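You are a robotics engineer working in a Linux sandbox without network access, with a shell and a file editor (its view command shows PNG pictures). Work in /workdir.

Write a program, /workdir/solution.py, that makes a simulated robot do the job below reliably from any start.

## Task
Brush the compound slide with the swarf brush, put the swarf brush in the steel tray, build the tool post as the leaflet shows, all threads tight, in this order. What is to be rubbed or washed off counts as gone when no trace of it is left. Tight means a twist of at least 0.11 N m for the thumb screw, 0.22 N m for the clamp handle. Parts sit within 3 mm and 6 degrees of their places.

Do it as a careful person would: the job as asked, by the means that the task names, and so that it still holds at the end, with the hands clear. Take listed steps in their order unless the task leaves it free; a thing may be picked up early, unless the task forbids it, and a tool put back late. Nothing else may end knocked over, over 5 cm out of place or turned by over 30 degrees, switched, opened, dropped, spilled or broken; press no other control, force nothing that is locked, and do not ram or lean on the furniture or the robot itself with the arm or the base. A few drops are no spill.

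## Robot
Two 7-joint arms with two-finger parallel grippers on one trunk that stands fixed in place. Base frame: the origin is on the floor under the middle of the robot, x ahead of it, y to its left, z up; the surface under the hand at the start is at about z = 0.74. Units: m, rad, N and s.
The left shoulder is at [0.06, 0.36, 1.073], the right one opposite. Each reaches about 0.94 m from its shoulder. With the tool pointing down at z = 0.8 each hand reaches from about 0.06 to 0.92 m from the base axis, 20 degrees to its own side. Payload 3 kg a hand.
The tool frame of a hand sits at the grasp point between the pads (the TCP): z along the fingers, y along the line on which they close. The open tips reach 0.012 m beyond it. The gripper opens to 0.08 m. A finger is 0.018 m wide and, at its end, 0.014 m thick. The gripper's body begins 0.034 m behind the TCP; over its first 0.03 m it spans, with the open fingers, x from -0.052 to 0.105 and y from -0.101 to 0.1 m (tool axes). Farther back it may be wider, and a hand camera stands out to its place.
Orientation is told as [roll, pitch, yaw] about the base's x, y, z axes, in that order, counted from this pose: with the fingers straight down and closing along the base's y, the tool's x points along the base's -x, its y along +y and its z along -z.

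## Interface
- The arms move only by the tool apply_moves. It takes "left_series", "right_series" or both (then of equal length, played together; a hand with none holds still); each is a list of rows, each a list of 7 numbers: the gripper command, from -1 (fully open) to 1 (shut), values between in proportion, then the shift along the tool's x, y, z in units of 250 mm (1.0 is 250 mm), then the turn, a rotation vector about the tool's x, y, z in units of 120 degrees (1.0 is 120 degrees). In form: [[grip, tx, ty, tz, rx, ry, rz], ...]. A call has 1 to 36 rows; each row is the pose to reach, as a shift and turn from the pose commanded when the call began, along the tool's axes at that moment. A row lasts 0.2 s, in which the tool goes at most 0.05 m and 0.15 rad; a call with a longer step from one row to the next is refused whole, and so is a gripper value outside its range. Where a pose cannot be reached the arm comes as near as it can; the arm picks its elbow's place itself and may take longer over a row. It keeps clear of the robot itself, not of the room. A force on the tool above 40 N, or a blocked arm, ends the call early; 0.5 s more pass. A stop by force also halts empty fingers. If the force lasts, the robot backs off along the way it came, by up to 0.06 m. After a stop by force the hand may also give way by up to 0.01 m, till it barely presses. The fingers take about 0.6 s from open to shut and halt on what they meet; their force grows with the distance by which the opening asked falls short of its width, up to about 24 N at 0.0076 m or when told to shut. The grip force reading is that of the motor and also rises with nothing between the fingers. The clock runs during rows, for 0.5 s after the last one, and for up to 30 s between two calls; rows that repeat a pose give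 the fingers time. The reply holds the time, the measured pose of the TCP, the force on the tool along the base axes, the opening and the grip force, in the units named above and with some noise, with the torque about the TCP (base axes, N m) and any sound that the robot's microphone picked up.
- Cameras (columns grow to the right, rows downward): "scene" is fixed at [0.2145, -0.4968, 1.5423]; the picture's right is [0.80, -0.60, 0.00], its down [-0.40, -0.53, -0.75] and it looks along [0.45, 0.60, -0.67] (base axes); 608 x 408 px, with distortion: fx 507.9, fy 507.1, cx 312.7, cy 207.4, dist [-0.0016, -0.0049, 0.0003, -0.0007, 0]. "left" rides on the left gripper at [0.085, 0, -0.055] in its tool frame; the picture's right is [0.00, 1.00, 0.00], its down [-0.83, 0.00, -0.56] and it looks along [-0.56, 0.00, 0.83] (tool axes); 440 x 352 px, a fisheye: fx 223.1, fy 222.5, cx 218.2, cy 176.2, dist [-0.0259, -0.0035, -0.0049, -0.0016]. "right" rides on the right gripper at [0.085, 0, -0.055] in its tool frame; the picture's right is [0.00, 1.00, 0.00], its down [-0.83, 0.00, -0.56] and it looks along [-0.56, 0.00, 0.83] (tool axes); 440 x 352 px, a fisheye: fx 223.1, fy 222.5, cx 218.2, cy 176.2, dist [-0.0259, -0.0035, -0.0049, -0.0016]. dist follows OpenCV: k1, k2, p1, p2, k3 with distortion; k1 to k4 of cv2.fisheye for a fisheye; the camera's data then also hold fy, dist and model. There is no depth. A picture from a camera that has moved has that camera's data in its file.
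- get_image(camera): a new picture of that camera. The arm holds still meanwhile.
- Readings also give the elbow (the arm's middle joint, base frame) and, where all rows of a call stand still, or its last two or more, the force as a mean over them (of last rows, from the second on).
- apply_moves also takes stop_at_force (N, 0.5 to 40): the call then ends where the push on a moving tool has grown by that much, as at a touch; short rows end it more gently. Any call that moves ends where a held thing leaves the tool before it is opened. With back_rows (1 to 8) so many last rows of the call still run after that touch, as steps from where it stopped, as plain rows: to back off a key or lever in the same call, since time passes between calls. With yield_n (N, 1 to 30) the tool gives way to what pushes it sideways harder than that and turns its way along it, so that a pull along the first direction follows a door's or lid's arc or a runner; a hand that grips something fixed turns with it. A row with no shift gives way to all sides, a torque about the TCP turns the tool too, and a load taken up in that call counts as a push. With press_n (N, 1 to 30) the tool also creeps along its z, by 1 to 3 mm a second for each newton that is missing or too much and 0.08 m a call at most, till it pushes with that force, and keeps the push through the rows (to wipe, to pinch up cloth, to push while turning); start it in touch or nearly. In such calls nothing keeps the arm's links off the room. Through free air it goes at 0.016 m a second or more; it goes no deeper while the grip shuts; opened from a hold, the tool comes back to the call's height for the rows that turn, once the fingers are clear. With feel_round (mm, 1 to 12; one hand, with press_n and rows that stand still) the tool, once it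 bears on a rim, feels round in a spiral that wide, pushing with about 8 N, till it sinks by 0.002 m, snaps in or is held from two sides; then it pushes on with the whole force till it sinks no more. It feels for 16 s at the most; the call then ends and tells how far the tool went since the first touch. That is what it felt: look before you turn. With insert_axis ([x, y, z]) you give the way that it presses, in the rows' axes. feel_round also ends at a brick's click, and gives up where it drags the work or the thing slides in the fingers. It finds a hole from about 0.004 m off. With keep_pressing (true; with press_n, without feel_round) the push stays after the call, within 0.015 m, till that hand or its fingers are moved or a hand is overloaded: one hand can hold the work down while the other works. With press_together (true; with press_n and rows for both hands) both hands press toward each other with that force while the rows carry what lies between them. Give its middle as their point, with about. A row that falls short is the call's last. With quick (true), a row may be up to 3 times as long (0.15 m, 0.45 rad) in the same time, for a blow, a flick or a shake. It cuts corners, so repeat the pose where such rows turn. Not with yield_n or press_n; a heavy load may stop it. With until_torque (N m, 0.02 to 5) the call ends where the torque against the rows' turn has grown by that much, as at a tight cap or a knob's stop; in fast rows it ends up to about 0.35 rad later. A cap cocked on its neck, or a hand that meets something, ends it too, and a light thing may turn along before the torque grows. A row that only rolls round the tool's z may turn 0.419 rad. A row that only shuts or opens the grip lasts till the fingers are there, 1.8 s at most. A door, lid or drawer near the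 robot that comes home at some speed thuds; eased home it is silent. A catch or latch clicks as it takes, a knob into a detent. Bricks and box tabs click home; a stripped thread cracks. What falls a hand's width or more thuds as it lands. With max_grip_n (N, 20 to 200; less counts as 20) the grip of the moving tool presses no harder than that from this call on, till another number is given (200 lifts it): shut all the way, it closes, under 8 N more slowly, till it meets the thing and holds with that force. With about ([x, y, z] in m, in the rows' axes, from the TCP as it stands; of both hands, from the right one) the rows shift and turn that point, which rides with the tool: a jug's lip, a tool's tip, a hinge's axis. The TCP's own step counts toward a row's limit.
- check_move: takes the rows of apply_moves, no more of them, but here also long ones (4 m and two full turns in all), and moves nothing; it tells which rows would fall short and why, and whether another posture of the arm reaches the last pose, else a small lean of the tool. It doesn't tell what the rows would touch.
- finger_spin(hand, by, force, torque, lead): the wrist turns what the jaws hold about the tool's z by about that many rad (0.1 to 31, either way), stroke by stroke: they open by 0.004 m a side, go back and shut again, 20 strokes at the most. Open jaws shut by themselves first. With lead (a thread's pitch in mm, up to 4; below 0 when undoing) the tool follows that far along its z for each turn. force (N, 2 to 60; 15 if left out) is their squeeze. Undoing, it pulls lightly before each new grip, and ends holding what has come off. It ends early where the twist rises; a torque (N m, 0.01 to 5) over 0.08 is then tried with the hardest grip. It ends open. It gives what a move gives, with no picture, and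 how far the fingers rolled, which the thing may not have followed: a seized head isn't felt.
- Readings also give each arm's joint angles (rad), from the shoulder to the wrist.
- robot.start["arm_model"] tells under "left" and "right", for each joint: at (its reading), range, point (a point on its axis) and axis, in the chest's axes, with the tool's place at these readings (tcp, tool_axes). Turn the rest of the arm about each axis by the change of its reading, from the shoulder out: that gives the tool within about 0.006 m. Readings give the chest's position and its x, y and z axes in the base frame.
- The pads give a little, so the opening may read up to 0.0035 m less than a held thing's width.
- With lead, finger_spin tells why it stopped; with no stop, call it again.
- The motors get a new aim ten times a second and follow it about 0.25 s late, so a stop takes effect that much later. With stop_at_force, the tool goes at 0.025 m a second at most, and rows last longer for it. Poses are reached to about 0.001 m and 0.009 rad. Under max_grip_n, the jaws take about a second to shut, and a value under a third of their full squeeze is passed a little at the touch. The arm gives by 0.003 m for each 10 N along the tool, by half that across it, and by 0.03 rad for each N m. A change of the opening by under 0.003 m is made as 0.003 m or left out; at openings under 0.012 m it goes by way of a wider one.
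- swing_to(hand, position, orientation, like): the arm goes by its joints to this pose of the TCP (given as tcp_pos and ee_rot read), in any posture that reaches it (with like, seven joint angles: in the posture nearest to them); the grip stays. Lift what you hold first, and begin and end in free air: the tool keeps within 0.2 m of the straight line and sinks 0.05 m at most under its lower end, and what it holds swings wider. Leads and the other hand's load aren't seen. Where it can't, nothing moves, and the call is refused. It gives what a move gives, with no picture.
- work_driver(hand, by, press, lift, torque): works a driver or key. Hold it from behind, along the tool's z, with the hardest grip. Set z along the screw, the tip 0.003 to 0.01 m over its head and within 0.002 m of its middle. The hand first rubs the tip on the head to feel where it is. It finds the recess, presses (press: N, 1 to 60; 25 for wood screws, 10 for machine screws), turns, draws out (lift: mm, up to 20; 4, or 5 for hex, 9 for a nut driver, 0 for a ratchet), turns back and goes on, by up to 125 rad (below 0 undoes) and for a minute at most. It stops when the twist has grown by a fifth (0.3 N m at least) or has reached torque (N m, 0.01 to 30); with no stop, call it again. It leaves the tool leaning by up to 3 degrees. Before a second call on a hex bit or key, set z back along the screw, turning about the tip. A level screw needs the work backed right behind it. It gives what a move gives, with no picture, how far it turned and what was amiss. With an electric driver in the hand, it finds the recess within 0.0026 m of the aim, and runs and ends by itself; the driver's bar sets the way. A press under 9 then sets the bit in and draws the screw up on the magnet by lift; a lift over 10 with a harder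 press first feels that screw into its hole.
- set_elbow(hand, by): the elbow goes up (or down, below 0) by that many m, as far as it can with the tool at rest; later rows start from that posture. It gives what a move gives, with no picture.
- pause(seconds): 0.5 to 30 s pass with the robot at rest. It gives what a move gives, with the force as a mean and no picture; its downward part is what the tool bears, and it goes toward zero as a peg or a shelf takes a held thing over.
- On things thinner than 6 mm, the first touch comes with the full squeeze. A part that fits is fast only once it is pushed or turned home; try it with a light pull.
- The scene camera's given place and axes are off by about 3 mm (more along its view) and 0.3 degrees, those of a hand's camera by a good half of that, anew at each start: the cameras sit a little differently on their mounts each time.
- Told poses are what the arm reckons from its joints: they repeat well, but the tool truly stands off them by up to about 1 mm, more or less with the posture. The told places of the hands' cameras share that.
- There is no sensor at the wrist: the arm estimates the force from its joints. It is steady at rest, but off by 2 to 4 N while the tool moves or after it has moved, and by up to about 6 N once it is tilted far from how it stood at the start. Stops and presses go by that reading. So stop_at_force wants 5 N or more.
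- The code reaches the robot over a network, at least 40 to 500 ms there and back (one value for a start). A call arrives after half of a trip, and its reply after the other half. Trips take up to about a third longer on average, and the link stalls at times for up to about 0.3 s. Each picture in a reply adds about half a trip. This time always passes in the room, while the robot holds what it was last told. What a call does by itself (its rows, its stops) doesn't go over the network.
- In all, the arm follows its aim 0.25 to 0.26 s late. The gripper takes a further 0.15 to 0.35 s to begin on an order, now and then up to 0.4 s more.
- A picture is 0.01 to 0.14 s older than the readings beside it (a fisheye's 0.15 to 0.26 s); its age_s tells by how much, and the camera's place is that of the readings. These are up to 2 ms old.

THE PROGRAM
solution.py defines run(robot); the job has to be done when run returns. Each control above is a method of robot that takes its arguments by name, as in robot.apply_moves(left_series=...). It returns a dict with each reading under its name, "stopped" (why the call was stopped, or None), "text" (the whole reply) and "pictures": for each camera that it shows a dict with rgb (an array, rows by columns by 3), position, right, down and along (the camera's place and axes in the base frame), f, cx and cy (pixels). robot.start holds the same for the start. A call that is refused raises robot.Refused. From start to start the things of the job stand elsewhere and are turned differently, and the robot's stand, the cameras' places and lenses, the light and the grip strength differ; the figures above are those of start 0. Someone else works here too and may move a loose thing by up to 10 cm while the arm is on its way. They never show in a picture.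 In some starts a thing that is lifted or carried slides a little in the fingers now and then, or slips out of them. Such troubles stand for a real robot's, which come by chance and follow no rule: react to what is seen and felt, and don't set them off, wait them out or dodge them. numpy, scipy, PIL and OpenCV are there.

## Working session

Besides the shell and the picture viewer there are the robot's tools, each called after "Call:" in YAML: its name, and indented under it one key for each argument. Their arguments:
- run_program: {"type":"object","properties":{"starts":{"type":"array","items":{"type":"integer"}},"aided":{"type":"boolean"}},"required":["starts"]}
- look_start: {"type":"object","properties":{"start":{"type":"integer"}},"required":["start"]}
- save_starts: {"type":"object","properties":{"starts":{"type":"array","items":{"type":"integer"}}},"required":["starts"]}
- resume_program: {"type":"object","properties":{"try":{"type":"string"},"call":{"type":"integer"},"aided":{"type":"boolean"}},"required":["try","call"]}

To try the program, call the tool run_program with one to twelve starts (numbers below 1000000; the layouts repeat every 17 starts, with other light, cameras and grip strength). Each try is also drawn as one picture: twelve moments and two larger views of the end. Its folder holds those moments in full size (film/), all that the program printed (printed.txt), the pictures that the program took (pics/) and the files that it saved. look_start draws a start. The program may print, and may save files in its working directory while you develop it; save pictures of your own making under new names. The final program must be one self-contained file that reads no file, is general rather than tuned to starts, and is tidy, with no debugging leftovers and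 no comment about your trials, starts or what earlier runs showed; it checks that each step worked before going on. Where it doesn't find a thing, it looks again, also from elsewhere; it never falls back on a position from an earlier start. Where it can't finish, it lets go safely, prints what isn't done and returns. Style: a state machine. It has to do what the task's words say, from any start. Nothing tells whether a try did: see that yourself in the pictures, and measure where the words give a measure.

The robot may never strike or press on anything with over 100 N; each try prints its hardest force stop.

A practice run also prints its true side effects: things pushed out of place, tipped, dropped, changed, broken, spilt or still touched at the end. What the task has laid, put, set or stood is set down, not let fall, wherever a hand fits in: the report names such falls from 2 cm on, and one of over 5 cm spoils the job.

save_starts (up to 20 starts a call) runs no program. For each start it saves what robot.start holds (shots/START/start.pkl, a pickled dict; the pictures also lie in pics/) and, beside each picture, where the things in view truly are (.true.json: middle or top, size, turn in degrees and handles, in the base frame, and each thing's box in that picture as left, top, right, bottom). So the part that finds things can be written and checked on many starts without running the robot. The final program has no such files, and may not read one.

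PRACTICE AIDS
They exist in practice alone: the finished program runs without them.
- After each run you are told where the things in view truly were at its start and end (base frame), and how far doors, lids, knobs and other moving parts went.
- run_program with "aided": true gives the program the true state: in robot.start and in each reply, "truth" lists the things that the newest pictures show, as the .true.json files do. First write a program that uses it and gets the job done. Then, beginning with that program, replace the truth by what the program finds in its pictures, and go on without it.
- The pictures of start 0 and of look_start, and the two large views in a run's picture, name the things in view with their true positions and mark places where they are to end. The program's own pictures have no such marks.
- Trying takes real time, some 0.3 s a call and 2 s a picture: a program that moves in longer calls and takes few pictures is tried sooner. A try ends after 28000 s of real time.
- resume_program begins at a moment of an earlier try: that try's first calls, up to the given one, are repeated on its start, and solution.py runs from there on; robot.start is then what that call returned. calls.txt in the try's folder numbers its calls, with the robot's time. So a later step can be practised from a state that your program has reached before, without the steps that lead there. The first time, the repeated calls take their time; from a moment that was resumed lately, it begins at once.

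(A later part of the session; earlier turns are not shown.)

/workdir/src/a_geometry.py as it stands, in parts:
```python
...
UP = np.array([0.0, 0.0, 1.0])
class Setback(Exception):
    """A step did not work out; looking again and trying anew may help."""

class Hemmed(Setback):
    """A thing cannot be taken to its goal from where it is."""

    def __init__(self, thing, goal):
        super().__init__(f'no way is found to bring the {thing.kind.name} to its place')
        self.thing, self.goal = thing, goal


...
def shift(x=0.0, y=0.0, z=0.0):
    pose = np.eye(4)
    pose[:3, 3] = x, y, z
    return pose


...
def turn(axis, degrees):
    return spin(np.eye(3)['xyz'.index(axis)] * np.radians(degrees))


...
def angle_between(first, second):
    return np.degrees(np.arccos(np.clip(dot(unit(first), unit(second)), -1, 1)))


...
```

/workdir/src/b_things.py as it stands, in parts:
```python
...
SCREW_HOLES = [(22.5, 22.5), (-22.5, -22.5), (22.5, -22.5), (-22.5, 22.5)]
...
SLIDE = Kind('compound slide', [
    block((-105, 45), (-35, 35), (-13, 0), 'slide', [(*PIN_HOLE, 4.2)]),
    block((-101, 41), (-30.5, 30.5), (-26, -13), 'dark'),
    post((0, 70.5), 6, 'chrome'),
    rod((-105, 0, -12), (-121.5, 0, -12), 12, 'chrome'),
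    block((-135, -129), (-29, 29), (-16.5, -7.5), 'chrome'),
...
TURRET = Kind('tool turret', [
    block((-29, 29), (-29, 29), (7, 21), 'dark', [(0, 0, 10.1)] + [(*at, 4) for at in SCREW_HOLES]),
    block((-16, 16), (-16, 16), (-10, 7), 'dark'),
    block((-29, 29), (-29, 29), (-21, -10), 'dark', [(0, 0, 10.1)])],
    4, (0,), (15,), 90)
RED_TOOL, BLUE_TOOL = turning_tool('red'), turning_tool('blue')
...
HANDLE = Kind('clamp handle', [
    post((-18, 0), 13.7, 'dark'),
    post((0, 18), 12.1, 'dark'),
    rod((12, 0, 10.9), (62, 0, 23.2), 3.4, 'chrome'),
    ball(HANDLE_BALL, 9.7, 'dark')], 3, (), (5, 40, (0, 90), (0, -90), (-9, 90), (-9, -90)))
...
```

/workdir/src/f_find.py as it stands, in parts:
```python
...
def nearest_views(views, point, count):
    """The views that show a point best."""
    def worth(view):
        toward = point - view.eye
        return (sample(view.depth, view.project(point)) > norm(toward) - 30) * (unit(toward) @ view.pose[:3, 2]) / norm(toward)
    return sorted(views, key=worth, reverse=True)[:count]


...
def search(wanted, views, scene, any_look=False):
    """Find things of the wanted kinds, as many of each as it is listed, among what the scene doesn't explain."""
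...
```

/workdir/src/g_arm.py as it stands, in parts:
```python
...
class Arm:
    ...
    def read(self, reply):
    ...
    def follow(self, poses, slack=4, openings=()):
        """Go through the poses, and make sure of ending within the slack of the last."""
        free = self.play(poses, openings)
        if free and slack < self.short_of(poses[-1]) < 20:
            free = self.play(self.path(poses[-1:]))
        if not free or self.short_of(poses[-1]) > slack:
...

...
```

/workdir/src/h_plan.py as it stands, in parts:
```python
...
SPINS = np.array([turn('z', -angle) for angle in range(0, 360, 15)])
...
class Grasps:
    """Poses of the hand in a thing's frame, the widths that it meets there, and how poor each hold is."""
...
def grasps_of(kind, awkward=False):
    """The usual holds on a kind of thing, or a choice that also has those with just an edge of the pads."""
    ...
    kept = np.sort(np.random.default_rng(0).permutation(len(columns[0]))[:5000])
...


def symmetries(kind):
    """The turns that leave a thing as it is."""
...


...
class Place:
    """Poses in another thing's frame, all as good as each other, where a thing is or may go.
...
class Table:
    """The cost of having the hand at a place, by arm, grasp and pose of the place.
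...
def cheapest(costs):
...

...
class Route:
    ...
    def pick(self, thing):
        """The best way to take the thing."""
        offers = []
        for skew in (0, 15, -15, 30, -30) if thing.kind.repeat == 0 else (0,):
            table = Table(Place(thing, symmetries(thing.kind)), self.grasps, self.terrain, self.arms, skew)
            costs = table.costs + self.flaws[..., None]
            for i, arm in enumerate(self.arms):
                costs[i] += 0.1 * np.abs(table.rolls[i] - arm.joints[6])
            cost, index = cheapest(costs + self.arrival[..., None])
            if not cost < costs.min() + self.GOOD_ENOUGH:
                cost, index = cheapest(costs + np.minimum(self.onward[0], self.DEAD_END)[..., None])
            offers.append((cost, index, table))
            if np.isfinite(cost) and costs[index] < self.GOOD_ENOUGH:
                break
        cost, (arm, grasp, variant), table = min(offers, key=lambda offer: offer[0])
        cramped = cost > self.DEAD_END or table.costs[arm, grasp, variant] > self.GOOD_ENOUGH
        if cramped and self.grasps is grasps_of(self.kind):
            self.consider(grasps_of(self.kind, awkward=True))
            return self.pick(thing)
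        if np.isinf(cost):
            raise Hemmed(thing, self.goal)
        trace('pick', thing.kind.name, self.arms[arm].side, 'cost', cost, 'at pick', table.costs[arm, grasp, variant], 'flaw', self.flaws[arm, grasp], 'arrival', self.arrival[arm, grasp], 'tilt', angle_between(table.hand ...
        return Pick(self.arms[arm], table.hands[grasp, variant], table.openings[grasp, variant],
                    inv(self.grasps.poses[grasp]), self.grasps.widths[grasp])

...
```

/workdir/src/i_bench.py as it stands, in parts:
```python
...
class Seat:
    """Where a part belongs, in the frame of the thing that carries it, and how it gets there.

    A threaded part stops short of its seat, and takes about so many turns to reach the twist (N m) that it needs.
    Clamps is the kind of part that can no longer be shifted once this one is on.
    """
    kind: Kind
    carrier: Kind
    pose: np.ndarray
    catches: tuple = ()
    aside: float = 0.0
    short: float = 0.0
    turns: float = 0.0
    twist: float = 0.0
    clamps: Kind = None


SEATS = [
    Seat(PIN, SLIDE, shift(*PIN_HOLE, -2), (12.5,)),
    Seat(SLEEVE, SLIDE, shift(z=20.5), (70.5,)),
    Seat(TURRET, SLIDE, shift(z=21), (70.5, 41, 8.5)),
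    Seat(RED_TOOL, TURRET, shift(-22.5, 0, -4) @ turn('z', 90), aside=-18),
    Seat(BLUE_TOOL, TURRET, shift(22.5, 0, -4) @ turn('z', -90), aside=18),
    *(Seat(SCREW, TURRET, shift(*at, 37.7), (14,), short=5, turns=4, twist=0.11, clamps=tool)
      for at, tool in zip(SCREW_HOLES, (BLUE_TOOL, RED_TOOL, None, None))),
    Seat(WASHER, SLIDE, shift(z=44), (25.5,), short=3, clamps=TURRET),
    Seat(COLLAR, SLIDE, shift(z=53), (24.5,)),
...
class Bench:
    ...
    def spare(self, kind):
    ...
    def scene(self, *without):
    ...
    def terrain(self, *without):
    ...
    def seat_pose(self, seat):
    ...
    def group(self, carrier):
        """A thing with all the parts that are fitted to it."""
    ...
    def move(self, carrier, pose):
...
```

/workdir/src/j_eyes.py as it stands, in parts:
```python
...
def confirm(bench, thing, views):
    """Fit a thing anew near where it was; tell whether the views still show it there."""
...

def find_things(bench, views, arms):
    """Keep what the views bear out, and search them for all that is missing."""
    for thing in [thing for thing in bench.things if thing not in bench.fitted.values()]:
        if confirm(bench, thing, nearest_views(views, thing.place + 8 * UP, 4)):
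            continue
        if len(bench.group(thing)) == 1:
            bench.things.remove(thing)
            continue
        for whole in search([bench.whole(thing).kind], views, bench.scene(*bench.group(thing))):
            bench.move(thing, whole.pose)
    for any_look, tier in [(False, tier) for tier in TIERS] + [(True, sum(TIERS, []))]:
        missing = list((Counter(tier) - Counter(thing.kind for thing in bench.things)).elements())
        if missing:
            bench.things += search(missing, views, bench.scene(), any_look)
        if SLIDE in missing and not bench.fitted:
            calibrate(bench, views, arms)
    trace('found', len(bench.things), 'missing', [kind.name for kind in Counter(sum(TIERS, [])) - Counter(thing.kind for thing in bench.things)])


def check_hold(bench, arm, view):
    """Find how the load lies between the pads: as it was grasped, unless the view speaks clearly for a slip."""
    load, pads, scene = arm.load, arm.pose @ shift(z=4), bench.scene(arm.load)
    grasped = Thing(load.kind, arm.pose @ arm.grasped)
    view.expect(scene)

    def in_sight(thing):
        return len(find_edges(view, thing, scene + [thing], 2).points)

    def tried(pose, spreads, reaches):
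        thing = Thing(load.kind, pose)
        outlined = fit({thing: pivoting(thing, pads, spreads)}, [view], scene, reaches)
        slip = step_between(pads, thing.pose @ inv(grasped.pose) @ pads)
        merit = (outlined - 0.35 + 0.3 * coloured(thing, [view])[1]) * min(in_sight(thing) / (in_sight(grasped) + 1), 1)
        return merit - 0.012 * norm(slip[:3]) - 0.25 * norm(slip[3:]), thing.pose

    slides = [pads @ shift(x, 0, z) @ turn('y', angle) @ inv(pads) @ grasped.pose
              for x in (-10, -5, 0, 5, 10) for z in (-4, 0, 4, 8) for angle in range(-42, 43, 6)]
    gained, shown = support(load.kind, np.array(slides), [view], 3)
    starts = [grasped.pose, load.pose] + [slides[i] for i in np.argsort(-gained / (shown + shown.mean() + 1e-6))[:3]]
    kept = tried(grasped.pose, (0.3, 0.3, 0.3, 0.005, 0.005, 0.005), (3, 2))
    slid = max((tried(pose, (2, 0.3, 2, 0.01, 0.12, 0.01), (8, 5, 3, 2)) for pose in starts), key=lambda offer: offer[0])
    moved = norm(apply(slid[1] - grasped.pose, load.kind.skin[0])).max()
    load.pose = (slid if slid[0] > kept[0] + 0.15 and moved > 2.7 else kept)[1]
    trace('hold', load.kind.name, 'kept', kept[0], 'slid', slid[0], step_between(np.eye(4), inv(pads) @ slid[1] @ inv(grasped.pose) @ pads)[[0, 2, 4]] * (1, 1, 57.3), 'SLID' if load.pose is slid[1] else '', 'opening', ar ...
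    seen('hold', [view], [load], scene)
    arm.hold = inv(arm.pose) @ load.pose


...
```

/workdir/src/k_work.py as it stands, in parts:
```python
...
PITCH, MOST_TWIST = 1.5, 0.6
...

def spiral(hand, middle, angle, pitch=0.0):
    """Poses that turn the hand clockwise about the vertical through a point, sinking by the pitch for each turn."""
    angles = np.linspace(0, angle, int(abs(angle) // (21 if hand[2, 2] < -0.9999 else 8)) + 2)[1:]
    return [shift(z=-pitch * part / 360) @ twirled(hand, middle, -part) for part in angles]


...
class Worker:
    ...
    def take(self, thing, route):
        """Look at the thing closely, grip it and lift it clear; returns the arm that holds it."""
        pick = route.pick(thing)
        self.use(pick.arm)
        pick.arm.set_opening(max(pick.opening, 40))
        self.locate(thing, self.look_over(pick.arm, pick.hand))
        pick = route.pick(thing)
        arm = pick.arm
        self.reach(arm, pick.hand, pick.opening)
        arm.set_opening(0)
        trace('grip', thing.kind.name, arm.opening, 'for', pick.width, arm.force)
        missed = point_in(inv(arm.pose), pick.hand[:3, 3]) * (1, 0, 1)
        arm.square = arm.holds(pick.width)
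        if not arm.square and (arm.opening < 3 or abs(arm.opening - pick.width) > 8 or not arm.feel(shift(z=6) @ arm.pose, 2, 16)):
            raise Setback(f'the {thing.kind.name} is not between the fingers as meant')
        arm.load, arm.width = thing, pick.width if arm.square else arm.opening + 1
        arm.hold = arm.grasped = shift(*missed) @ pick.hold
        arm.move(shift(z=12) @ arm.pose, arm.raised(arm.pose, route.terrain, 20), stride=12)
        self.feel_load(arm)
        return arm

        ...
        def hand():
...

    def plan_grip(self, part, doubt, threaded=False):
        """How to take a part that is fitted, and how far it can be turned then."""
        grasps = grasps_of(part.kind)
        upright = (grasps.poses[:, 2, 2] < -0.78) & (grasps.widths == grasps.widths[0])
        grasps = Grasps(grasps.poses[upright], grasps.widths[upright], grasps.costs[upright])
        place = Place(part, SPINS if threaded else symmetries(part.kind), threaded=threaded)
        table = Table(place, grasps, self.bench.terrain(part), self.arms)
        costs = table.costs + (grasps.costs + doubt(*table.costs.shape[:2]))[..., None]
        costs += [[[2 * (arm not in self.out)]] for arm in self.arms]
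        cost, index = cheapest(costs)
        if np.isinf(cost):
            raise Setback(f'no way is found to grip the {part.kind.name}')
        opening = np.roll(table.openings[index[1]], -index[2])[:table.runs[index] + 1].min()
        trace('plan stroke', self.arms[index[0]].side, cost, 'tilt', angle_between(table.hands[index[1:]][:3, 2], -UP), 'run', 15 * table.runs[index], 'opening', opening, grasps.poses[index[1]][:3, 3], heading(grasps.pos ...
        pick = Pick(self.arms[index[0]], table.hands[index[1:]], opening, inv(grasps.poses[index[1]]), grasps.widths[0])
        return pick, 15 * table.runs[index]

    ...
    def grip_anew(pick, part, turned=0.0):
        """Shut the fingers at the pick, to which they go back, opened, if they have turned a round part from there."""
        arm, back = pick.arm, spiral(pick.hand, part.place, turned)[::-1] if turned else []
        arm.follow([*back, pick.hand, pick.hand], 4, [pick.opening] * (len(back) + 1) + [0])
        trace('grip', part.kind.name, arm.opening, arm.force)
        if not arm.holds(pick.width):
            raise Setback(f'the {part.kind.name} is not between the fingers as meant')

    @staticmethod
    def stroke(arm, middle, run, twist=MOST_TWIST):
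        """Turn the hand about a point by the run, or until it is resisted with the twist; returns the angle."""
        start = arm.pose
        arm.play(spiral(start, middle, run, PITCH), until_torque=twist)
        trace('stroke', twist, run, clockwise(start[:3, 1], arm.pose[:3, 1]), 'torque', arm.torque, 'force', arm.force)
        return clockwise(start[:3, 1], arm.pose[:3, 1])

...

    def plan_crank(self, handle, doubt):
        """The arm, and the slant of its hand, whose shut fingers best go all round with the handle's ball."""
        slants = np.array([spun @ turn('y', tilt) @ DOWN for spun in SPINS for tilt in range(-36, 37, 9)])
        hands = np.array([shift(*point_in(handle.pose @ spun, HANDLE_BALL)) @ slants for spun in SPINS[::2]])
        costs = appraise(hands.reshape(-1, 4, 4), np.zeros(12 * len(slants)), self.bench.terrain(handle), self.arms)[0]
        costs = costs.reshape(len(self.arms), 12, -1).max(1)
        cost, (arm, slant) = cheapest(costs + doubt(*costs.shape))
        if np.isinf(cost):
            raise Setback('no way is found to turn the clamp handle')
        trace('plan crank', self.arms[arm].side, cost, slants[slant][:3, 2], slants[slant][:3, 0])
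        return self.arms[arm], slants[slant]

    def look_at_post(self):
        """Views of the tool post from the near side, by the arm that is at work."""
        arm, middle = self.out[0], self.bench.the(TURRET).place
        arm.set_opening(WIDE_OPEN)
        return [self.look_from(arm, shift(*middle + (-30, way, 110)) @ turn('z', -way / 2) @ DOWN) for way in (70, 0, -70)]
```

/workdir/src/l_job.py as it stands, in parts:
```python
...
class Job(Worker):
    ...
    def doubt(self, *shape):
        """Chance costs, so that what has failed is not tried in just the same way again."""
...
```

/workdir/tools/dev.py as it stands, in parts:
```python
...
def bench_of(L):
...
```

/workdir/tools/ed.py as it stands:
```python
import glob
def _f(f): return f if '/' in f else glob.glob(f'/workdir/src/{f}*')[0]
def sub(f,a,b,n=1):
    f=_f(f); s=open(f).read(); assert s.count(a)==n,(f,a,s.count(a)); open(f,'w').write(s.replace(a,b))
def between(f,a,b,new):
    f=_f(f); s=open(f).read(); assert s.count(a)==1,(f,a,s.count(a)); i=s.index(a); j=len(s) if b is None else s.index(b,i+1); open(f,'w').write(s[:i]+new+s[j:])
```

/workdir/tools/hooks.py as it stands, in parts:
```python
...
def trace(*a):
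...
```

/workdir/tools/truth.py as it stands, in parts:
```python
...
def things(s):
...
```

```bash
cd /workdir && sed -n 70,120p tools/dev.py | cut -c1-220; export OMP_NUM_THREADS=1 OPENBLAS_NUM_THREADS=1; cat > /tmp/hub.py <<'E'
exec(open('/workdir/tools/dev.py').read())
TRACE=False
for L in (0,3,6,9):
    b,arms=bench_of(L)
    for seat in SEATS:
        th=b.spare(seat.kind)[0]; b.fitted[seat]=th; th.pose=b.seat_pose(seat)
    g=grasps_of(HANDLE); T=b.terrain(th); print(L,th.place)
    ang=np.degrees(np.arcsin(np.abs(g.poses[:,0,1]).clip(0,1)))
    for lim in (1,40,91):
        up=(g.poses[:,2,2]<-0.78)&(g.widths==28)&(ang<lim); G=Grasps(g.poses[up],g.widths[up],g.costs[up])
        t=Table(Place(th,SPINS,threaded=True),G,T,arms); c=t.costs+G.costs[:,None]; out=[]
        for k in range(0,24,2):
            cc,i=cheapest(c[...,k]); out.append(f'{cc:.1f}:{t.runs[i+(k,)]*15}@{angle_between(G.poses[i[1]][:3,2],-UP):.0f}p{ang[i[1]]:.0f}z{G.poses[i[1]][2,3]:.0f}')
        print(lim,len(G.poses),' '.join(out))
E
python3 /tmp/hub.py
```

```text
    for x in truth:
        if NAMES.get(x['name'],x['name'])==t.kind.name and 'centre' in x:
            e=c-np.array(x['centre'])*1000
            if best is None or norm(e)<norm(best[0]): best=(e,angle_between(t.pose[:3,2],UP)-x['tilt'],x)
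    return best

def overview(L):
    s=pickle.load(open(f'/workdir/shots/{L}/start.pkl','rb'))
    vs=[mkview(s['pictures'][k],Lens(s['pictures'][k])) for k in('left','right')]
    pose,c=best_rectangle(vs,(1,1,-2),block((-140,140),(-360,285),(-15,0),'board'),spread_over(range(600,900,14),range(-350,350,14),755,range(-16,17,4)))
    board=Thing(BOARD,pose); o=fit({board:LEVEL,**{v.lens:MOUNT for v in vs}},vs,[],(10,6,3))
    pose,c2=best_rectangle(vs,(0,0,1),LEAFLET.shapes[0],board.pose@spread_over(range(150,300,12),range(-300,300,12),-15,range(-20,21,4)))
    lf=Thing(LEAFLET,pose); o2=fit({lf:LEVEL*2},vs,[board],(10,6,3))
    return board,lf
KINDS={k.name:k for k in (TABLE,LEAFLET,BOARD,TRAY,SLIDE,BRUSH,PIN,SLEEVE,TURRET,RED_TOOL,BLUE_TOOL,SCREW,WASHER,COLLAR,HANDLE)}
def loaded(L):
    yc,lenses,views,truth=survey(L); ths,lp=pickle.load(open('/workdir/data/found.pkl','rb'))[L]
    for k in lp: lenses[k].pose=lp[k]
    return views,truth,[Thing(KINDS[n],p) for n,p in ths]
def near(views,c,n): 
    vs=[v for v in views if v.shows(np.array([c]),[])[0]]
    return sorted(vs,key=lambda v:norm(v.eye-c))[:n]
def label(im,t):
    im=np.ascontiguousarray(im); cv2.putText(im,str(t),(2,14),0,0.45,(255,255,255),1); return im
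def trace(*a): 
    if TRACE: print(*[np.round(x,2) if isinstance(x,(np.ndarray,float)) else x for x in a])
TRACE=True
class FakeRobot:
    def __init__(s,L): s.start=pickle.load(open(f'/workdir/shots/{L}/start.pkl','rb'))
def bench_of(L):
    views,truth,sc=loaded(L); b=Bench(sc[0],sc[2]); b.things=sc[3:]; r=FakeRobot(L)
    return b,[Arm(r,'left'),Arm(r,'right')]
def offered(*a): pass
def seen(*a): pass
def swarfed(*a): pass
def notes(t): return t
import builtins; builtins._G=globals()
_SHARED = {f'k{k.name}': k for k in globals().copy().values() if isinstance(k, Kind)} | {f's{i}': s for i, s in enumerate(SEATS)}
def state(run,n):
    u=pickle.Unpickler(open(f'/workdir/runs/{run}/state{n:04d}.pkl','rb')); u.persistent_load=lambda n: None if n=='robot' else _SHARED[n]
    job=Job.__new__(Job); d,name=u.load(); job.__dict__.update(d); return job
def pics(run,job,a,b):
    out=[]; f=open(f'/workdir/runs/{run}/views.pkl','rb')
    while f.peek(1):
        m=pickle.load(f)
        if a<=m['n']<=b:
            v=View.__new__(View); v.lens=job.arms[m['side']=='right'].lens; v.hand=Thing(hand_kind(m['opening']),m['hand']); v.told=m['told']; v.rgb=cv2.imdecode(m['rgb'],1).astype(np.float32); v.n=m['n']; v.colours=None
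    return out
0 [770.16 135.39 858.97]
1 504 1.3:180@12p0z7 0.9:180@0p0z3 0.9:180@0p0z3 0.9:180@0p0z3 1.4:180@5p0z7 1.5:150@5p0z7 1.3:180@12p0z7 0.9:180@0p0z3 0.9:180@0p0z3 0.9:180@0p0z3 1.4:180@5p0z7 1.5:150@5p0z7
40 1546 1.2:180@0p35z3 0.9:180@0p0z3 0.9:180@0p0z3 0.9:180@0p0z3 1.2:180@0p0z3 1.4:180@12p35z4 1.2:180@0p35z3 0.9:180@0p0z3 0.9:180@0p0z3 0.9:180@0p0z3 1.2:180@0p0z3 1.4:180@12p35z4
91 1758 1.2:180@0p35z3 0.9:180@0p0z3 0.9:180@0p0z3 0.9:180@0p0z3 1.2:180@0p0z3 1.4:180@12p35z4 1.2:180@0p35z3 0.9:180@0p0z3 0.9:180@0p0z3 0.9:180@0p0z3 1.2:180@0p0z3 1.4:180@12p35z4
3 [770.05 -15.45 858.97]
1 504 1.6:165@0p0z7 1.8:135@0p0z7 1.3:180@0p0z7 1.1:180@0p0z7 1.1:180@0p0z7 1.1:180@0p0z7 1.6:165@0p0z7 1.8:135@0p0z7 1.3:180@0p0z7 1.1:180@0p0z7 1.1:180@0p0z7 1.1:180@0p0z7
40 1546 1.3:180@0p0z7 1.4:180@0p35z7 1.3:180@0p35z7 1.1:180@0p0z7 1.1:180@0p0z7 1.1:180@0p0z7 1.3:180@0p0z7 1.4:180@0p35z7 1.3:180@0p35z7 1.1:180@0p0z7 1.1:180@0p0z7 1.1:180@0p0z7
91 1758 1.3:180@0p0z7 1.4:180@0p35z7 1.3:180@0p35z7 1.1:180@0p0z7 1.1:180@0p0z7 1.1:180@0p0z7 1.3:180@0p0z7 1.4:180@0p35z7 1.3:180@0p35z7 1.1:180@0p0z7 1.1:180@0p0z7 1.1:180@0p0z7
6 [833.95 131.85 859.  ]
1 504 2.2:120@12p0z1 3.0:105@12p0z12 3.1:60@37p0z7 4.5:45@12p0z12 inf:0@0p0z-13 2.5:165@12p0z12 2.2:120@12p0z1 3.0:105@12p0z12 3.1:60@37p0z7 4.5:45@12p0z12 inf:0@0p0z-13 2.5:165@12p0z12
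40 1546 2.2:120@12p0z1 2.3:135@20p35z11 2.6:105@20p35z11 3.1:75@20p35z11 2.2:150@20p35z9 2.0:120@20p35z9 2.2:120@12p0z1 2.3:135@20p35z11 2.6:105@20p35z11 3.1:75@20p35z11 2.2:150@20p35z9 2.0:120@20p35z9
91 1758 2.2:120@12p0z1 2.3:135@20p35z11 2.6:105@20p35z11 3.0:105@30p35z5 2.2:150@20p35z9 2.0:120@20p35z9 2.2:120@12p0z1 2.3:135@20p35z11 2.6:105@20p35z11 2.7:150@30p35z5 2.2:150@20p35z9 2.0:120@20p35z9
9 [770.08  35.11 858.97]
1 504 1.6:120@0p0z3 0.9:180@0p0z3 0.9:180@0p0z3 0.9:180@0p0z3 1.2:180@0p0z3 1.4:150@0p0z3 1.6:120@0p0z3 0.9:180@0p0z3 0.9:180@0p0z3 0.9:180@0p0z3 1.2:180@0p0z3 1.4:150@0p0z3
40 1546 1.2:180@0p35z3 0.9:180@0p0z3 0.9:180@0p0z3 0.9:180@0p0z3 1.2:180@0p0z3 1.3:180@0p0z3 1.2:180@0p35z3 0.9:180@0p0z3 0.9:180@0p0z3 0.9:180@0p0z3 1.2:180@0p0z3 1.3:180@0p0z3
91 1758 1.2:180@0p35z3 0.9:180@0p0z3 0.9:180@0p0z3 0.9:180@0p0z3 1.2:180@0p0z3 1.3:180@0p0z3 1.2:180@0p35z3 0.9:180@0p0z3 0.9:180@0p0z3 0.9:180@0p0z3 1.2:180@0p0z3 1.3:180@0p0z3
```

```bash
cd /workdir && for r in runs/031* runs/032*; do echo -n "${r: -2}: "; awk '/====/{st=$4} st=="INSPECT" && /seat (red|blue|tool)/{sub(/.*seat /,""); printf "%s | ", $0} END{print ""}' $r/log.txt | sed 's/  */ /g' | cut -c1-420; done; cat src/f* | sed -n 1,140p
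```

```text
34: tool turret 0.65 0.3 [ 1.12 0.32 0.33 0.08 -0.27 -0.68] | red tool 0.63 0.47 [-0.57 -0.09 0.23 -0.03 -0.03 -0.47] | blue tool 0.75 0.54 [ 0.12 0.28 0.14 0.03 -0.17 -0.02] | 
35: tool turret 0.66 0.32 [ 0.26 0.2 0.1 0.3 -0.25 -0.67] | red tool 0.64 0.42 [ 0.58 -0.22 0.03 -0.02 0.04 0.78] | blue tool 0.77 0.56 [-0.23 0.26 0.13 -0.01 -0.21 -0.86] | 
36: tool turret 0.61 0.27 [ 1.05 -0.38 -0.02 0.04 -0.21 -1.3 ] | red tool 0.59 0.45 [ 0.56 -0.09 -0.18 0. 0.07 0.44] | blue tool 0.71 0.51 [-0.06 -0.25 -0.15 -0.02 -0.27 -0.48] | 
38: tool turret 0.72 0.31 [-0.58 -0.67 0.13 0.46 -0.39 -0.51] | red tool 0.67 0.5 [ 0.42 -0.38 -0.03 -0.01 -0.09 0.84] | blue tool 0.81 0.49 [ 0.45 0.22 0.03 0.01 -0.22 -0.35] | 
40: 
41: tool turret 0.7 0.26 [ 0.75 -1.88 -0.86 -0.04 -0.28 -0.56] | red tool 0.66 0.06 [-1.03 -0.77 -0.58 -0.09 -0.41 -0.26] | blue tool 0.77 0.56 [ 0.26 -0.12 -0.88 0.01 -0.43 -0.35] | 
42: tool turret 0.71 0.33 [ 0.08 -0.29 -0.29 -0.41 -0.12 -0.32] | red tool 0.7 0.46 [ 0.07 -0.76 -0.2 -0.03 -0.11 -0.68] | blue tool 0.79 0.49 [-0.45 0.24 -0.22 -0.01 -0.38 -0.12] | 
45: tool turret 0.7 0.28 [-0.7 -0.57 0.17 -0.17 -0.14 1.05] | red tool 0.72 0.36 [ 0.07 -0.17 0.15 -0.01 0.01 -1.32] | blue tool 0.78 0.47 [ 0.08 0.11 -0.09 0.01 -0.11 0.69] | 
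46: tool turret 0.72 0.3 [ 0.03 -0.28 -0.4 -0.2 -0.22 0.17] | red tool 0.68 0.46 [-1.06 0.36 -0.45 -0.01 -0.04 0.17] | blue tool 0.8 0.56 [ 0.02 -0.23 -0.34 0. -0.38 -0.03] | 
47: tool turret 0.75 0.27 [ 0.33 0.73 0.14 -0.3 -0.19 -2.2 ] | red tool 0.73 0.38 [ 0.74 -0.57 -0.05 -0.02 0.03 0.89] | blue tool 0.8 0.49 [-0.15 0.06 0.01 -0.03 -0.35 0.18] | 
48: tool turret 0.76 0.25 [ 0. 0.97 0.13 0.25 -0.29 -0.03] | red tool 0.72 0.37 [ 0.06 0.26 -0.14 -0.01 0.04 0.16] | blue tool 0.83 0.46 [ 0.32 0.18 0.24 0.01 -0.39 0.35] | 
49: tool turret 0.69 0.26 [-1.3 -1.09 0.08 0.07 -0.32 -1.06] | red tool 0.73 0.37 [-0.79 0.42 -0.06 -0.02 -0.09 -0.3 ] | blue tool 0.8 0.45 [ 0.5 -0.27 -0.06 0.01 -0.26 0.17] | 


# ---------------------------------------------------------------- finding things

class Terrain:
    """The height of the things' tops over each square millimetre round a middle point."""
    HALF = np.array([350, 700])

    def __init__(self, middle, things):
        self.corner = np.round(middle[:2]) - self.HALF
        self.top = np.zeros(2 * self.HALF, np.float32)
        self.widened = {0: self.top}
        for shape in (shape for thing in things for shape in thing.shapes()):
            corners = shape.corners()[:, :2] - self.corner
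            low, high = (np.clip(c, 0, 2 * self.HALF).astype(int) for c in (corners.min(0), corners.max(0) + 1))
            top = self.top[low[0]:high[0], low[1]:high[1]]
            if shape.form == 'block' and min(shape.half[:2]) > 100 and shape.pose[2, 2] > 0.9999:
                outline = cv2.convexHull(np.int32(np.round(corners - low)[:, ::-1]))
                np.maximum(top, cv2.fillConvexPoly(top * 0, outline, shape.pose[2, 3] + shape.half[2]), out=top)
            elif top.size:
                starts = np.dstack([*np.mgrid[low[0]:high[0], low[1]:high[1]], np.full(top.shape, 2000.0)])
                near, far = shape.span(starts + (*self.corner, 0), -UP)
                np.maximum(top, np.where(near < far, 2000 - near, 0), out=top)

    def height(self, points, margin=0):
        """The highest top within the margin of each point."""
        if margin not in self.widened:
            disc = np.hypot(*np.mgrid[-margin:margin + 1, -margin:margin + 1]) <= margin + 0.3
            self.widened[margin] = cv2.dilate(self.top, disc.astype(np.uint8))
        cells = np.clip(points[..., :2] - self.corner + 0.5, 0, 2 * self.HALF - 1).astype(int)
        return self.widened[margin][cells[..., 0], cells[..., 1]]

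    def settled(self, kind, poses):
        """The poses moved straight up or down until the thing touches."""
        solid = kind.skin[0][kind.skin[2] != 'shade']
        points = apply(poses, solid[thinned(len(solid), 250)])
        poses = poses.copy()
        poses[:, 2, 3] += (self.height(points) - points[..., 2]).max(1)
        return poses


def thinned(count, most):
    return np.random.default_rng(0).permutation(count)[:most]


def nearest_views(views, point, count):
    """The views that show a point best."""
    def worth(view):
        toward = point - view.eye
        return (sample(view.depth, view.project(point)) > norm(toward) - 30) * (unit(toward) @ view.pose[:3, 2]) / norm(toward)
    return sorted(views, key=worth, reverse=True)[:count]


def support(kind, poses, views, detail=10):
    """For each pose: the area in mm2 that speaks for it less that against it, and the area in sight.

    Bright steel shows as such only where it mirrors the room; where it mirrors the table it hardly stands out.
    """
    chosen = thinned(len(kind.skin[0]), int(detail * max(kind.radius, 40)))
    points, normals, looks = (column[chosen] for column in kind.skin)
    patches = norm(normals) * len(kind.skin[0]) / len(chosen)
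    points, normals = apply(poses, points), unit(normals) @ np.swapaxes(poses[:, :3, :3], 1, 2)
    weights = np.array([norm(view.eye - points[0, 0]) ** -2 for view in views])
    gained, shown = 0, 0
    for view, weight in zip(views, weights / weights.sum()):
        back = unit(view.eye - points)
        facing = np.maximum(dot(normals, back), 0)
        pixels, dim = view.project(points), 2 * facing * normals[..., 2] < back[..., 2]
        areas = weight * patches * facing * (sample(view.depth, pixels) > norm(points - view.eye) - 6)
        for look in np.unique(looks):
            here = looks == look
            values = sample(view.evidence(look), pixels[:, here])
            if look == 'chrome':
                values = np.where(dim[:, here], sample(view.evidence('mirror'), pixels[:, here]), values)
            gained = gained + (areas[:, here] * values).sum(1)
        shown = shown + areas.sum(1)
    return gained, shown


class Spots:
    """Places just over the table top where several views agree on a look that was not expected."""

    def __init__(self, views, terrain, board):
        xs, ys = np.mgrid[-196:200:2.0, -500:500:2.0]
        self.floor = apply(board.pose, np.dstack([xs, ys, 0 * xs]))
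        self.floor[..., 2] = terrain.height(self.floor)
        self.layers = []
        for height in (4, 11, 22, 42):
            points, sights = self.floor + height * UP, []
            for view in views:
                close = np.nonzero(norm(points - view.eye) < 330)
                pixels, reach = view.project(points[close]), norm(points[close] - view.eye)
                sights.append((view, close, pixels, (sample(view.depth, pixels) > reach - 6) * (200 / reach) ** 2))
            self.layers.append(sights)

    def best(self, shape, look):
        """The middles of the patches of this shape's size that have most of the look."""
        maps = []
        for sights in self.layers:
            gained, weight = np.zeros((2, *self.floor.shape[:2]), np.float32)
            for view, close, pixels, weights in sights:
                gained[close] += weights * sample(view.evidence(look), pixels)
                weight[close] += weights
            maps.append(ndimage.gaussian_filter((gained - 0.3) / (weight + 0.3), 0.2 * np.median(shape.half)))
        merit, spots = np.max(maps, 0) + 0.65, []
        for _ in range({'chrome': 10, 'odd': 10, 'dark': 3, 'brass': 4}.get(look, 1)):
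            spot = self.floor[np.unravel_index(merit.argmax(), merit.shape)]
            peak = merit.max()
            if peak <= 0:
                break
            for _ in range(5):
                around = norm((self.floor - spot)[..., :2]) < max(1.2 * shape.half.max(), 10)
                weights = np.maximum(merit[around] - peak / 2, 1e-6)
                spot = weights @ self.floor[around] / weights.sum()
            merit[around] = 0
            spots.append(spot)
        return spots


def tilted(tilt):
    about_y, about_x = tilt if isinstance(tilt, tuple) else (tilt, 0)
    return turn('y', about_y) @ turn('x', about_x)


def orientations(kind):
    """All the ways that a thing may lie, about 15 degrees apart."""
    poses = []
    for tilt in (*kind.rests, *kind.leans):
        upright = tilt in (0, 180)
        headings = np.arange(0, (kind.repeat or 1) if upright else 360, 10 if kind.radius > 45 else 15)
        poses += [turn('z', angle) @ tilted(tilt) for angle in headings]
    return np.array(poses)


def climb(kind, pose, views, terrain, stride):
    """A pose near this one that the views speak for more."""
    moves = [(x, y, 0, 0, 0, z) for x, y, z in itertools.product((0, -1, 1), repeat=3)]
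    if kind.leans:
        moves += [(x * way, y * way, 0, y, -x, 0) for x, y, _ in circle(1, 0.8) for way in (-0.5, 0, 0.5)]
    moves = np.array(moves) * np.repeat([1, 1.5 / kind.radius], 3)
```

```bash
cd /workdir && cp -r src /tmp/src_ctx9 && cat > /tmp/e1.py <<'E'
exec(open('tools/ed.py').read())
between('a','class Hemmed(Setback):','def ','') if False else None
s=open(_f('a')).read(); i=s.index('class Hemmed'); j=s.index('\n\n\n',i)+3; open(_f('a'),'w').write(s[:i]+s[j:])
sub('h',"raise Hemmed(thing, self.goal)","raise Setback(f'no way is found to take the {thing.kind.name}')")
# seats
sub('i',"    Clamps is the kind of part that can no longer be shifted once this one is on.\n","")
sub('i',"    clamps: Kind = None\n","")
sub('i',"""twist=0.11, clamps=tool)
      for at, tool in zip(SCREW_HOLES, (BLUE_TOOL, RED_TOOL, None, None))),""","twist=0.11) for at in SCREW_HOLES),")
sub('i',", short=3, clamps=TURRET)",", short=3)")
# worker
between('k','def spiral(','    return [shift(z=-pitch','''def spiral(hand, middle, angle, pitch=0.0, pace=21):
    """Poses that turn the hand clockwise about the vertical through a point, sinking by the pitch for each turn."""
    angles = np.linspace(0, angle, int(abs(angle) // (pace if hand[2, 2] < -0.9999 else min(pace, 8))) + 2)[1:]
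''')
between('k','    def plan_grip(','        cost, index = cheapest(costs)','''    def plan_grip(self, part, doubt, threaded=False):
        """How to take a part that is fitted, and how far it can be turned then."""
        grasps = grasps_of(part.kind)
        upright = np.flatnonzero((grasps.poses[:, 2, 2] < -0.78) & (grasps.widths == grasps.widths[0]))
        firm = upright[np.argsort(grasps.costs[upright])[:700]]
        grasps = Grasps(grasps.poses[firm], grasps.widths[firm], grasps.costs[firm])
        place = Place(part, SPINS if threaded else symmetries(part.kind), threaded=threaded)
        table = Table(place, grasps, self.bench.terrain(part), self.arms)
        costs = table.costs[..., :len(symmetries(part.kind))] + (grasps.costs + doubt(*table.costs.shape[:2]))[..., None]
        costs += [[[2 * (arm not in self.out)]] for arm in self.arms]
''')
between('k','        arm, back = pick.arm, spiral(',"        trace('grip', part",'''        arm = pick.arm
        back = [arm.aim @ arm.offset, *spiral(pick.hand, part.place, turned)[-2::-1]] if turned else []
        arm.follow([*back, pick.hand, pick.hand], 4, [pick.opening] * (len(back) + 1) + [0])
''')
sub('k','def stroke(arm, middle, run, twist=MOST_TWIST):','def stroke(arm, middle, run, twist=MOST_TWIST, pace=21):')
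sub('k','spiral(start, middle, run, PITCH), until','spiral(start, middle, run, PITCH, pace), until')
sub('k',"'torque', arm.torque, 'force', arm.force)","'torque', arm.torque, 'force', arm.force, 'STOP' if arm.stopped else '')")
between('k','    def plan_crank(','    def look_at_post','')
# eyes
between('j','def find_things(','    for any_look, tier','''def track(bench, thing, views):
    """Follow a thing. If it is gone it is forgotten, unless it carries parts: then they are searched for as a whole."""
    if confirm(bench, thing, nearest_views(views, thing.place + 8 * UP, 4)):
        return
    if thing.kind is SLIDE or len(bench.group(thing)) > 1:
        for whole in search([bench.whole(thing).kind], views, bench.scene(*bench.group(thing))):
            bench.move(thing, whole.pose)
    else:
        bench.things.remove(thing)


def find_things(bench, views, arms):
    """Keep what the views bear out, and search them for all that is missing."""
    for thing in [thing for thing in bench.things if thing not in bench.fitted.values()]:
        track(bench, thing, views)
''')
sub('j',"slid[0] > kept[0] + 0.15 and moved","slid[0] > max(kept[0], 0) + 0.15 and moved")
E
python3 /tmp/e1.py; sed -n 1,30p src/a*; sed -n 140,290p src/f*; grep -h " hold " runs/03[12]*/log.txt | grep SLID | cut -c1-110
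```

```text
"""Brush the compound slide, put the brush in the tray and build the four-way tool post.

Lengths are in mm and angles in degrees, except where they pass to or from the robot.
A pose is a 4 x 4 matrix; most helpers also take stacks of poses.
"""
import itertools
from collections import Counter
from contextlib import suppress
from dataclasses import dataclass, replace
from enum import Enum, auto
from functools import cache, cached_property

import cv2
import numpy as np
from scipy import ndimage
from scipy.spatial.transform import Rotation

inv = np.linalg.inv
UP = np.array([0.0, 0.0, 1.0])


class Setback(Exception):
    """A step did not work out; looking again and trying anew may help."""


# ---------------------------------------------------------------- geometry

def shift(x=0.0, y=0.0, z=0.0):
    pose = np.eye(4)
    pose[:3, 3] = x, y, z
    moves = np.array(moves) * np.repeat([1, 1.5 / kind.radius], 3)
    step = stride
    for _ in range(12):
        poses = np.array([nudged(pose, move * step) for move in moves])
        poses = terrain.settled(kind, poses) if terrain else poses
        best = np.argmax(support(kind, poses, views, 3.75)[0])
        pose, step = poses[best], step if best else step / 2
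        if step < stride / 5:
            break
    return pose


def guesses(kind, shape, spot, views, terrain):
    """The few most likely poses of a thing, one shape of which shows at this spot."""
    stride = 1.2 * kind.spacing
    turned = orientations(kind) @ shift(*-shape.pose[:3, 3])
    reach = range(-1, 2) if len(turned) > 60 else range(-2, 3)
    poses = np.array([shift(*spot + (stride * x, stride * y, 0)) @ turned for x in reach for y in reach])
    poses = terrain.settled(kind, poses.reshape(-1, 4, 4))
    poses = poses[np.argsort(-support(kind, poses, views, 2)[0])]
    chosen = []
    while len(poses) and len(chosen) < 3:
        chosen.append(climb(kind, poses[0], views, terrain, stride / 1.5))
        axis = 2 if kind.repeat == 0 else 0
        poses = poses[angle_between(poses[:, :3, axis], poses[0, :3, axis]) > 28]
    return np.array(chosen)


def level_out(thing, terrain):
    """Put a thing that nearly rests flat on what is under it exactly so; tell whether it does."""
    kind, axis = thing.kind, thing.pose[:3, 2]
    tilt = angle_between(axis, UP)
    tilts = [*kind.rests, *(180 - rest for rest in kind.rests if kind in REVERSIBLE)]
    for rest in tilts:
        if abs(tilt - rest) < min(250 / kind.radius, 15) and (kind is not SCREW or abs(tilt - rest) < 6):
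            pose = nudged(thing.pose, np.r_[0, 0, 0, unit(np.cross(UP, axis)) * np.radians(rest - tilt)])
            points = apply(pose, np.concatenate([kind.creases[:, 0], kind.skin[0]]))
            lowest = points[:, 2].min()
            floors = terrain.height(points[points[:, 2] < lowest + 0.7])
            floor = floors[np.argmin(np.abs(floors - lowest))]
            if abs(floor - lowest) < 3 and np.mean(np.abs(floors - floor) < 1) > 0.3:
                thing.pose = shift(z=floor - lowest) @ pose
                return True
    return False


def stand_up(thing, board):
    """Put a round thing that is nearly upright on one of its stands exactly so; tell whether it is."""
    axis = thing.pose[:3, 2] * (np.sign(thing.pose[2, 2]) if thing.kind in REVERSIBLE else 1)
    for stand in STANDS.get(thing.kind, []) if thing.kind.repeat == 0 and angle_between(axis, UP) < 12 else []:
        off = point_in(board.pose, stand[:3, 3]) - thing.place
        if norm(off) < 3.5:
            thing.pose = nudged(thing.pose, np.r_[0, 0, off[2], np.cross(axis, UP)])
            return True
    return False


def touch_down(thing, board):
    """Put the lowest point of a leaning thing on the board or the table, if it is nearly so; returns that point."""
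    points = apply(thing.pose, np.concatenate([thing.kind.creases[:, 0], thing.kind.skin[0]]))
    foot = points[points[:, 2].argmin()]
    gap = min(foot[2] - board.place[2] - (0, TABLE_TOP), key=abs)
    if thing.kind.leans and abs(gap) < 4:
        thing.pose = shift(z=-gap) @ thing.pose
        return shift(*foot - gap * UP)
    return None


def refine(thing, views, scene, terrain, reaches=(5, 3, 2)):
    """Fit a loose thing to the views; returns how well the edges and the colours bear it out."""
    tilting = 0.6 if thing.kind.leans else 0.04
    outlined = fit({thing: FREE * (1, 1, 0.3, tilting, tilting, 1)}, views, scene, reaches)
    if stand_up(thing, scene[0]) or level_out(thing, terrain):
        outlined = fit({thing: LEVEL}, views, scene, (3, 2))
    elif (foot := touch_down(thing, scene[0])) is not None:
        outlined = fit({thing: pivoting(thing, foot, (8, 8, 0.2, 0.15, 0.15, 0.3))}, views, scene, (3, 2))
    return outlined, *coloured(thing, views)


def coloured(thing, views):
    """The area that speaks for the thing by its colours, and what share that is of the area in sight."""
    (gained,), (shown,) = support(thing.kind, thing.pose[None], views)
    return gained, gained / (shown + 1)


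def convincing(outlined, share):
    return outlined > 0.5 and share > 0 and outlined + 0.5 * share > 0.67


def overlap(first, second):
    points = np.vstack([apply(first.pose, first.kind.skin[0]), [shape.pose[:3, 3] for shape in first.shapes()]])
    return min(shape.distance(points).min() for shape in second.shapes()) < -2


def on_stand(kind, stand, views):
    """The most likely pose of a thing that is on this stand."""
    poses = stand @ np.array([turn('z', angle) for angle in np.arange(0, kind.repeat or 1, 5)])
    return poses[[np.argmax(support(kind, poses, views)[0])]]


def search(wanted, views, scene, any_look=False):
    """Find things of the wanted kinds, as many of each as it is listed, among what the scene doesn't explain."""
    for view in views:
        view.expect(scene)
    board = scene[0]
    terrain = Terrain(board.place, scene)
    bare = Terrain(board.place, [Thing(Kind('board', BOARD.shapes[:1] + TABLE.shapes), board.pose)])
    spots, offers = Spots(views, terrain, board), []
    for kind in dict.fromkeys(wanted):
        ground = bare if kind.radius > 130 else terrain
        leads = [(shape, spot) for shape in kind.shapes if shape is kind.shapes[0] or shape.form == 'ball'
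                 for spot in spots.best(shape, 'odd' if any_look else shape.look)]
        leads += [(None, board.pose @ stand) for stand in STANDS.get(kind, [])]
        for shape, lead in leads:
            best_views = nearest_views(views, lead + 10 * UP if shape else lead[:3, 3], 5)
            poses = guesses(kind, shape, lead, best_views[:3], ground) if shape else on_stand(kind, lead, best_views)
            gained = support(kind, poses, best_views)[0]
            for pose in poses[gained > max(0.5 * gained.max(), 0)]:
                thing = Thing(kind, pose)
                outlined, gained, share = refine(thing, best_views, scene, terrain, (14, 9, 5, 3, 2) if kind.radius > 100 else (5, 3, 2))
                offered(thing, outlined, gained, share)
                if convincing(outlined, share):
                    offers.append((gained / share * (share + 0.2) * (outlined - 0.3) ** 2, thing))
    found, missing = [], list(wanted)
    for _, thing in sorted(offers, key=lambda offer: -offer[0]):
        if thing.kind in missing and not any(overlap(thing, other) or overlap(other, thing) for other in found):
            found.append(thing)
            missing.remove(thing.kind)
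    return found


def best_rectangle(views, shade, face, poses):
    """The pose at which a block's upper face has most of a shade within its rim, as against just outside it."""
    points, _, first, second = face.creases(45).transpose(1, 0, 2)
    upper = np.maximum(first @ face.pose[:3, 2], second @ face.pose[:3, 2]) > 0.9
    points, outward = points[upper], (first + second - face.pose[:3, 2])[upper]
    contrast = 0
    for view in views:
        image = cv2.GaussianBlur(view.rgb @ np.float32(shade), (0, 0), 2.5)
        inner, outer = (sample(image, view.project(apply(poses, points + side * outward))) for side in (-14, 14))
        contrast = contrast + np.clip(inner - outer, -20, 60).mean(1)
    return poses[np.argmax(contrast)], contrast.max() / len(views)


def spread_over(xs, ys, height, headings):
    places = np.array([shift(x, y, height) for x in xs for y in ys])
    return (places[:, None] @ np.array([turn('z', angle) for angle in headings])).reshape(-1, 4, 4)
[55 151s] hold thumb screw kept 0.42 slid 0.6 [-0.23  0.6   4.37] SLID opening 16.4
[113 311s] hold index pin kept -0.0 slid -0.0 [ 0. -0. -0.] SLID opening 6.6
[179 477s] hold index pin kept -0.0 slid -0.0 [0. 0. 0.] SLID opening 6.6
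[330 854s] hold red tool kept 0.19 slid 0.42 [-5.36  3.34  4.93] SLID opening 11.9
[332 858s] hold red tool kept 0.08 slid 0.42 [-5.72  2.85  4.93] SLID opening 11.9
[383 978s] hold red tool kept 0.27 slid 0.57 [ 0.37  0.61 -4.76] SLID opening 11.5
[385 982s] hold red tool kept 0.39 slid 0.63 [ 0.55  0.61 -5.13] SLID opening 11.5
[572 1471s] hold thumb screw kept -0.0 slid -0.0 [-0.  0.  0.] SLID opening 16.8
[177 414s] hold index pin kept -0.0 slid -0.0 [ 0.  0. -0.] SLID opening 6.6
[48 121s] hold thumb screw kept 0.35 slid 0.51 [0.64 0.4  2.53] SLID opening 16.8
[224 536s] hold index pin kept 0.26 slid 0.42 [-0.05  0.41 -5.55] SLID opening 6.7
[228 542s] hold index pin kept -0.0 slid -0.0 [0. 0. 0.] SLID opening 6.7
[232 550s] hold index pin kept -0.0 slid -0.0 [0. 0. 0.] SLID opening 6.7
[245 580s] hold index pin kept 0.21 slid 0.4 [-0.39 -0.61 15.96] SLID opening 6.7
[294 681s] hold index pin kept 0.37 slid 0.53 [-0.27 -0.08 -4.75] SLID opening 6.7
[298 687s] hold index pin kept 0.4 slid 0.58 [-0.33 -0.05 -5.01] SLID opening 6.7
[51 122s] hold thumb screw kept 0.43 slid 0.59 [-2.28  1.64  0.14] SLID opening 16.8
[93 217s] hold swarf brush kept 0.25 slid 0.43 [ 1.05 -1.12  2.74] SLID opening 17.3
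[135 321s] hold index pin kept -0.0 slid -0.0 [ 0.  0. -0.] SLID opening 6.7
[343 730s] hold thumb screw kept -0.0 slid -0.0 [ 0. -0. -0.] SLID opening 16.5
[227 587s] hold blue tool kept 0.05 slid 0.43 [-1.    3.37 10.71] SLID opening 11.6
[229 590s] hold blue tool kept -0.09 slid 0.39 [-1.36  3.54 10.42] SLID opening 11.6
[103 266s] hold swarf brush kept 0.15 slid 0.38 [ 0.7  -0.69  4.44] SLID opening 17.0
[110 289s] hold swarf brush kept -0.02 slid 0.36 [2.02 0.49 7.32] SLID opening 17.0
[112 295s] hold swarf brush kept 0.06 slid 0.29 [1.19 0.75 6.96] SLID opening 17.0
[254 593s] hold blue tool kept -0.05 slid 0.62 [  1.17   2.12 -18.49] SLID opening 11.9
[256 596s] hold blue tool kept -0.03 slid 0.65 [  0.91   1.94 -18.1 ] SLID opening 11.9
[900 2071s] hold clamp handle kept 0.28 slid 0.46 [-0.38 -0.83  5.  ] SLID opening 27.3
[902 2074s] hold clamp handle kept 0.3 slid 0.47 [-0.18 -0.97  5.61] SLID opening 27.3
[49 129s] hold swarf brush kept 0.32 slid 0.49 [0.93 0.48 1.55] SLID opening 16.9
[69 185s] hold swarf brush kept 0.33 slid 0.55 [ 1.84  0.45 -2.52] SLID opening 16.9
[409 916s] hold thumb screw kept 0.16 slid 0.35 [-0.29 -0.94  3.85] SLID opening 16.5
[496 1140s] hold thumb screw kept 0.24 slid 0.4 [ 0.45  1.72 -2.57] SLID opening 16.3
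[57 148s] hold swarf brush kept 0.11 slid 0.33 [ 2.04 -0.31  3.72] SLID opening 17.2
[136 322s] hold index pin kept -0.0 slid -0.0 [0. 0. 0.] SLID opening 6.6
[140 331s] hold index pin kept -0.0 slid -0.0 [ 0. -0. -0.] SLID opening 6.6
[145 343s] hold index pin kept -0.0 slid -0.0 [0. 0. 0.] SLID opening 6.6
[295 656s] hold blue tool kept 0.05 slid 0.38 [-0.55 -0.04  4.71] SLID opening 11.7
[297 659s] hold blue tool kept 0.1 slid 0.33 [-0.67  0.15  4.5 ] SLID opening 11.7
[518 1184s] hold thumb screw kept -0.0 slid 0.41 [-0.1   7.73  6.13] SLID opening 16.8
[113 275s] hold index pin kept -0.0 slid -0.0 [ 0. -0. -0.] SLID opening 6.6
[497 1101s] hold thumb screw kept -0.0 slid -0.0 [-0.  0.  0.] SLID opening 16.5
[57 147s] hold thumb screw kept 0.12 slid 0.58 [-0.32  0.94 -7.77] SLID opening 16.8
[76 194s] hold swarf brush kept 0.14 slid 0.34 [ 1.3  -0.72  2.53] SLID opening 16.8
[78 200s] hold swarf brush kept 0.15 slid 0.33 [ 2.05 -1.02  3.07] SLID opening 16.8
[85 224s] hold swarf brush kept 0.15 slid 0.32 [ 1.98 -1.2   2.81] SLID opening 16.8
[92 248s] hold swarf brush kept 0.11 slid 0.31 [ 1.77 -0.77  2.69] SLID opening 16.8
[158 405s] hold index pin kept -0.0 slid -0.0 [ 0.  0. -0.] SLID opening 6.6
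[183 460s] hold centre sleeve kept 0.06 slid 0.49 [0.56 1.75 3.2 ] SLID opening 19.1
[188 479s] hold centre sleeve kept 0.28 slid 0.73 [1.46 1.78 3.79] SLID opening 19.1
[564 1392s] hold thumb screw kept -0.3 slid -0.06 [  0.37  -3.5  -42.45] SLID opening 16.8
[570 1405s] hold thumb screw kept 0.1 slid 0.25 [ 1.33  1.92 -3.11] SLID opening 16.8
[575 1417s] hold thumb screw kept 0.13 slid 0.3 [-0.82  7.11 -4.49] SLID opening 16.4
[579 1424s] hold thumb screw kept 0.07 slid 0.26 [ 1.12  2.39 -6.32] SLID opening 16.4
[581 1428s] hold thumb screw kept 0.01 slid 0.26 [ 2.95  4.01 -3.9 ] SLID opening 16.4
[597 1467s] hold thumb screw kept 0.07 slid 0.36 [ 2.65  3.76 -3.02] SLID opening 16.4
[725 1799s] hold thumb screw kept 0.26 slid 0.41 [ 5.46  6.17 -3.39] SLID opening 16.4
[727 1802s] hold thumb screw kept 0.24 slid 0.43 [ 5.05  6.89 -2.53] SLID opening 16.4
[731 1809s] hold thumb screw kept 0.24 slid 0.41 [ 4.92  6.77 -2.23] SLID opening 16.4
[762 1884s] hold thumb screw kept 0.08 slid 0.28 [ 4.57  7.13 -5.7 ] SLID opening 16.4
[766 1891s] hold thumb screw kept 0.06 slid 0.27 [ 4.02  8.01 -6.56] SLID opening 16.4
```

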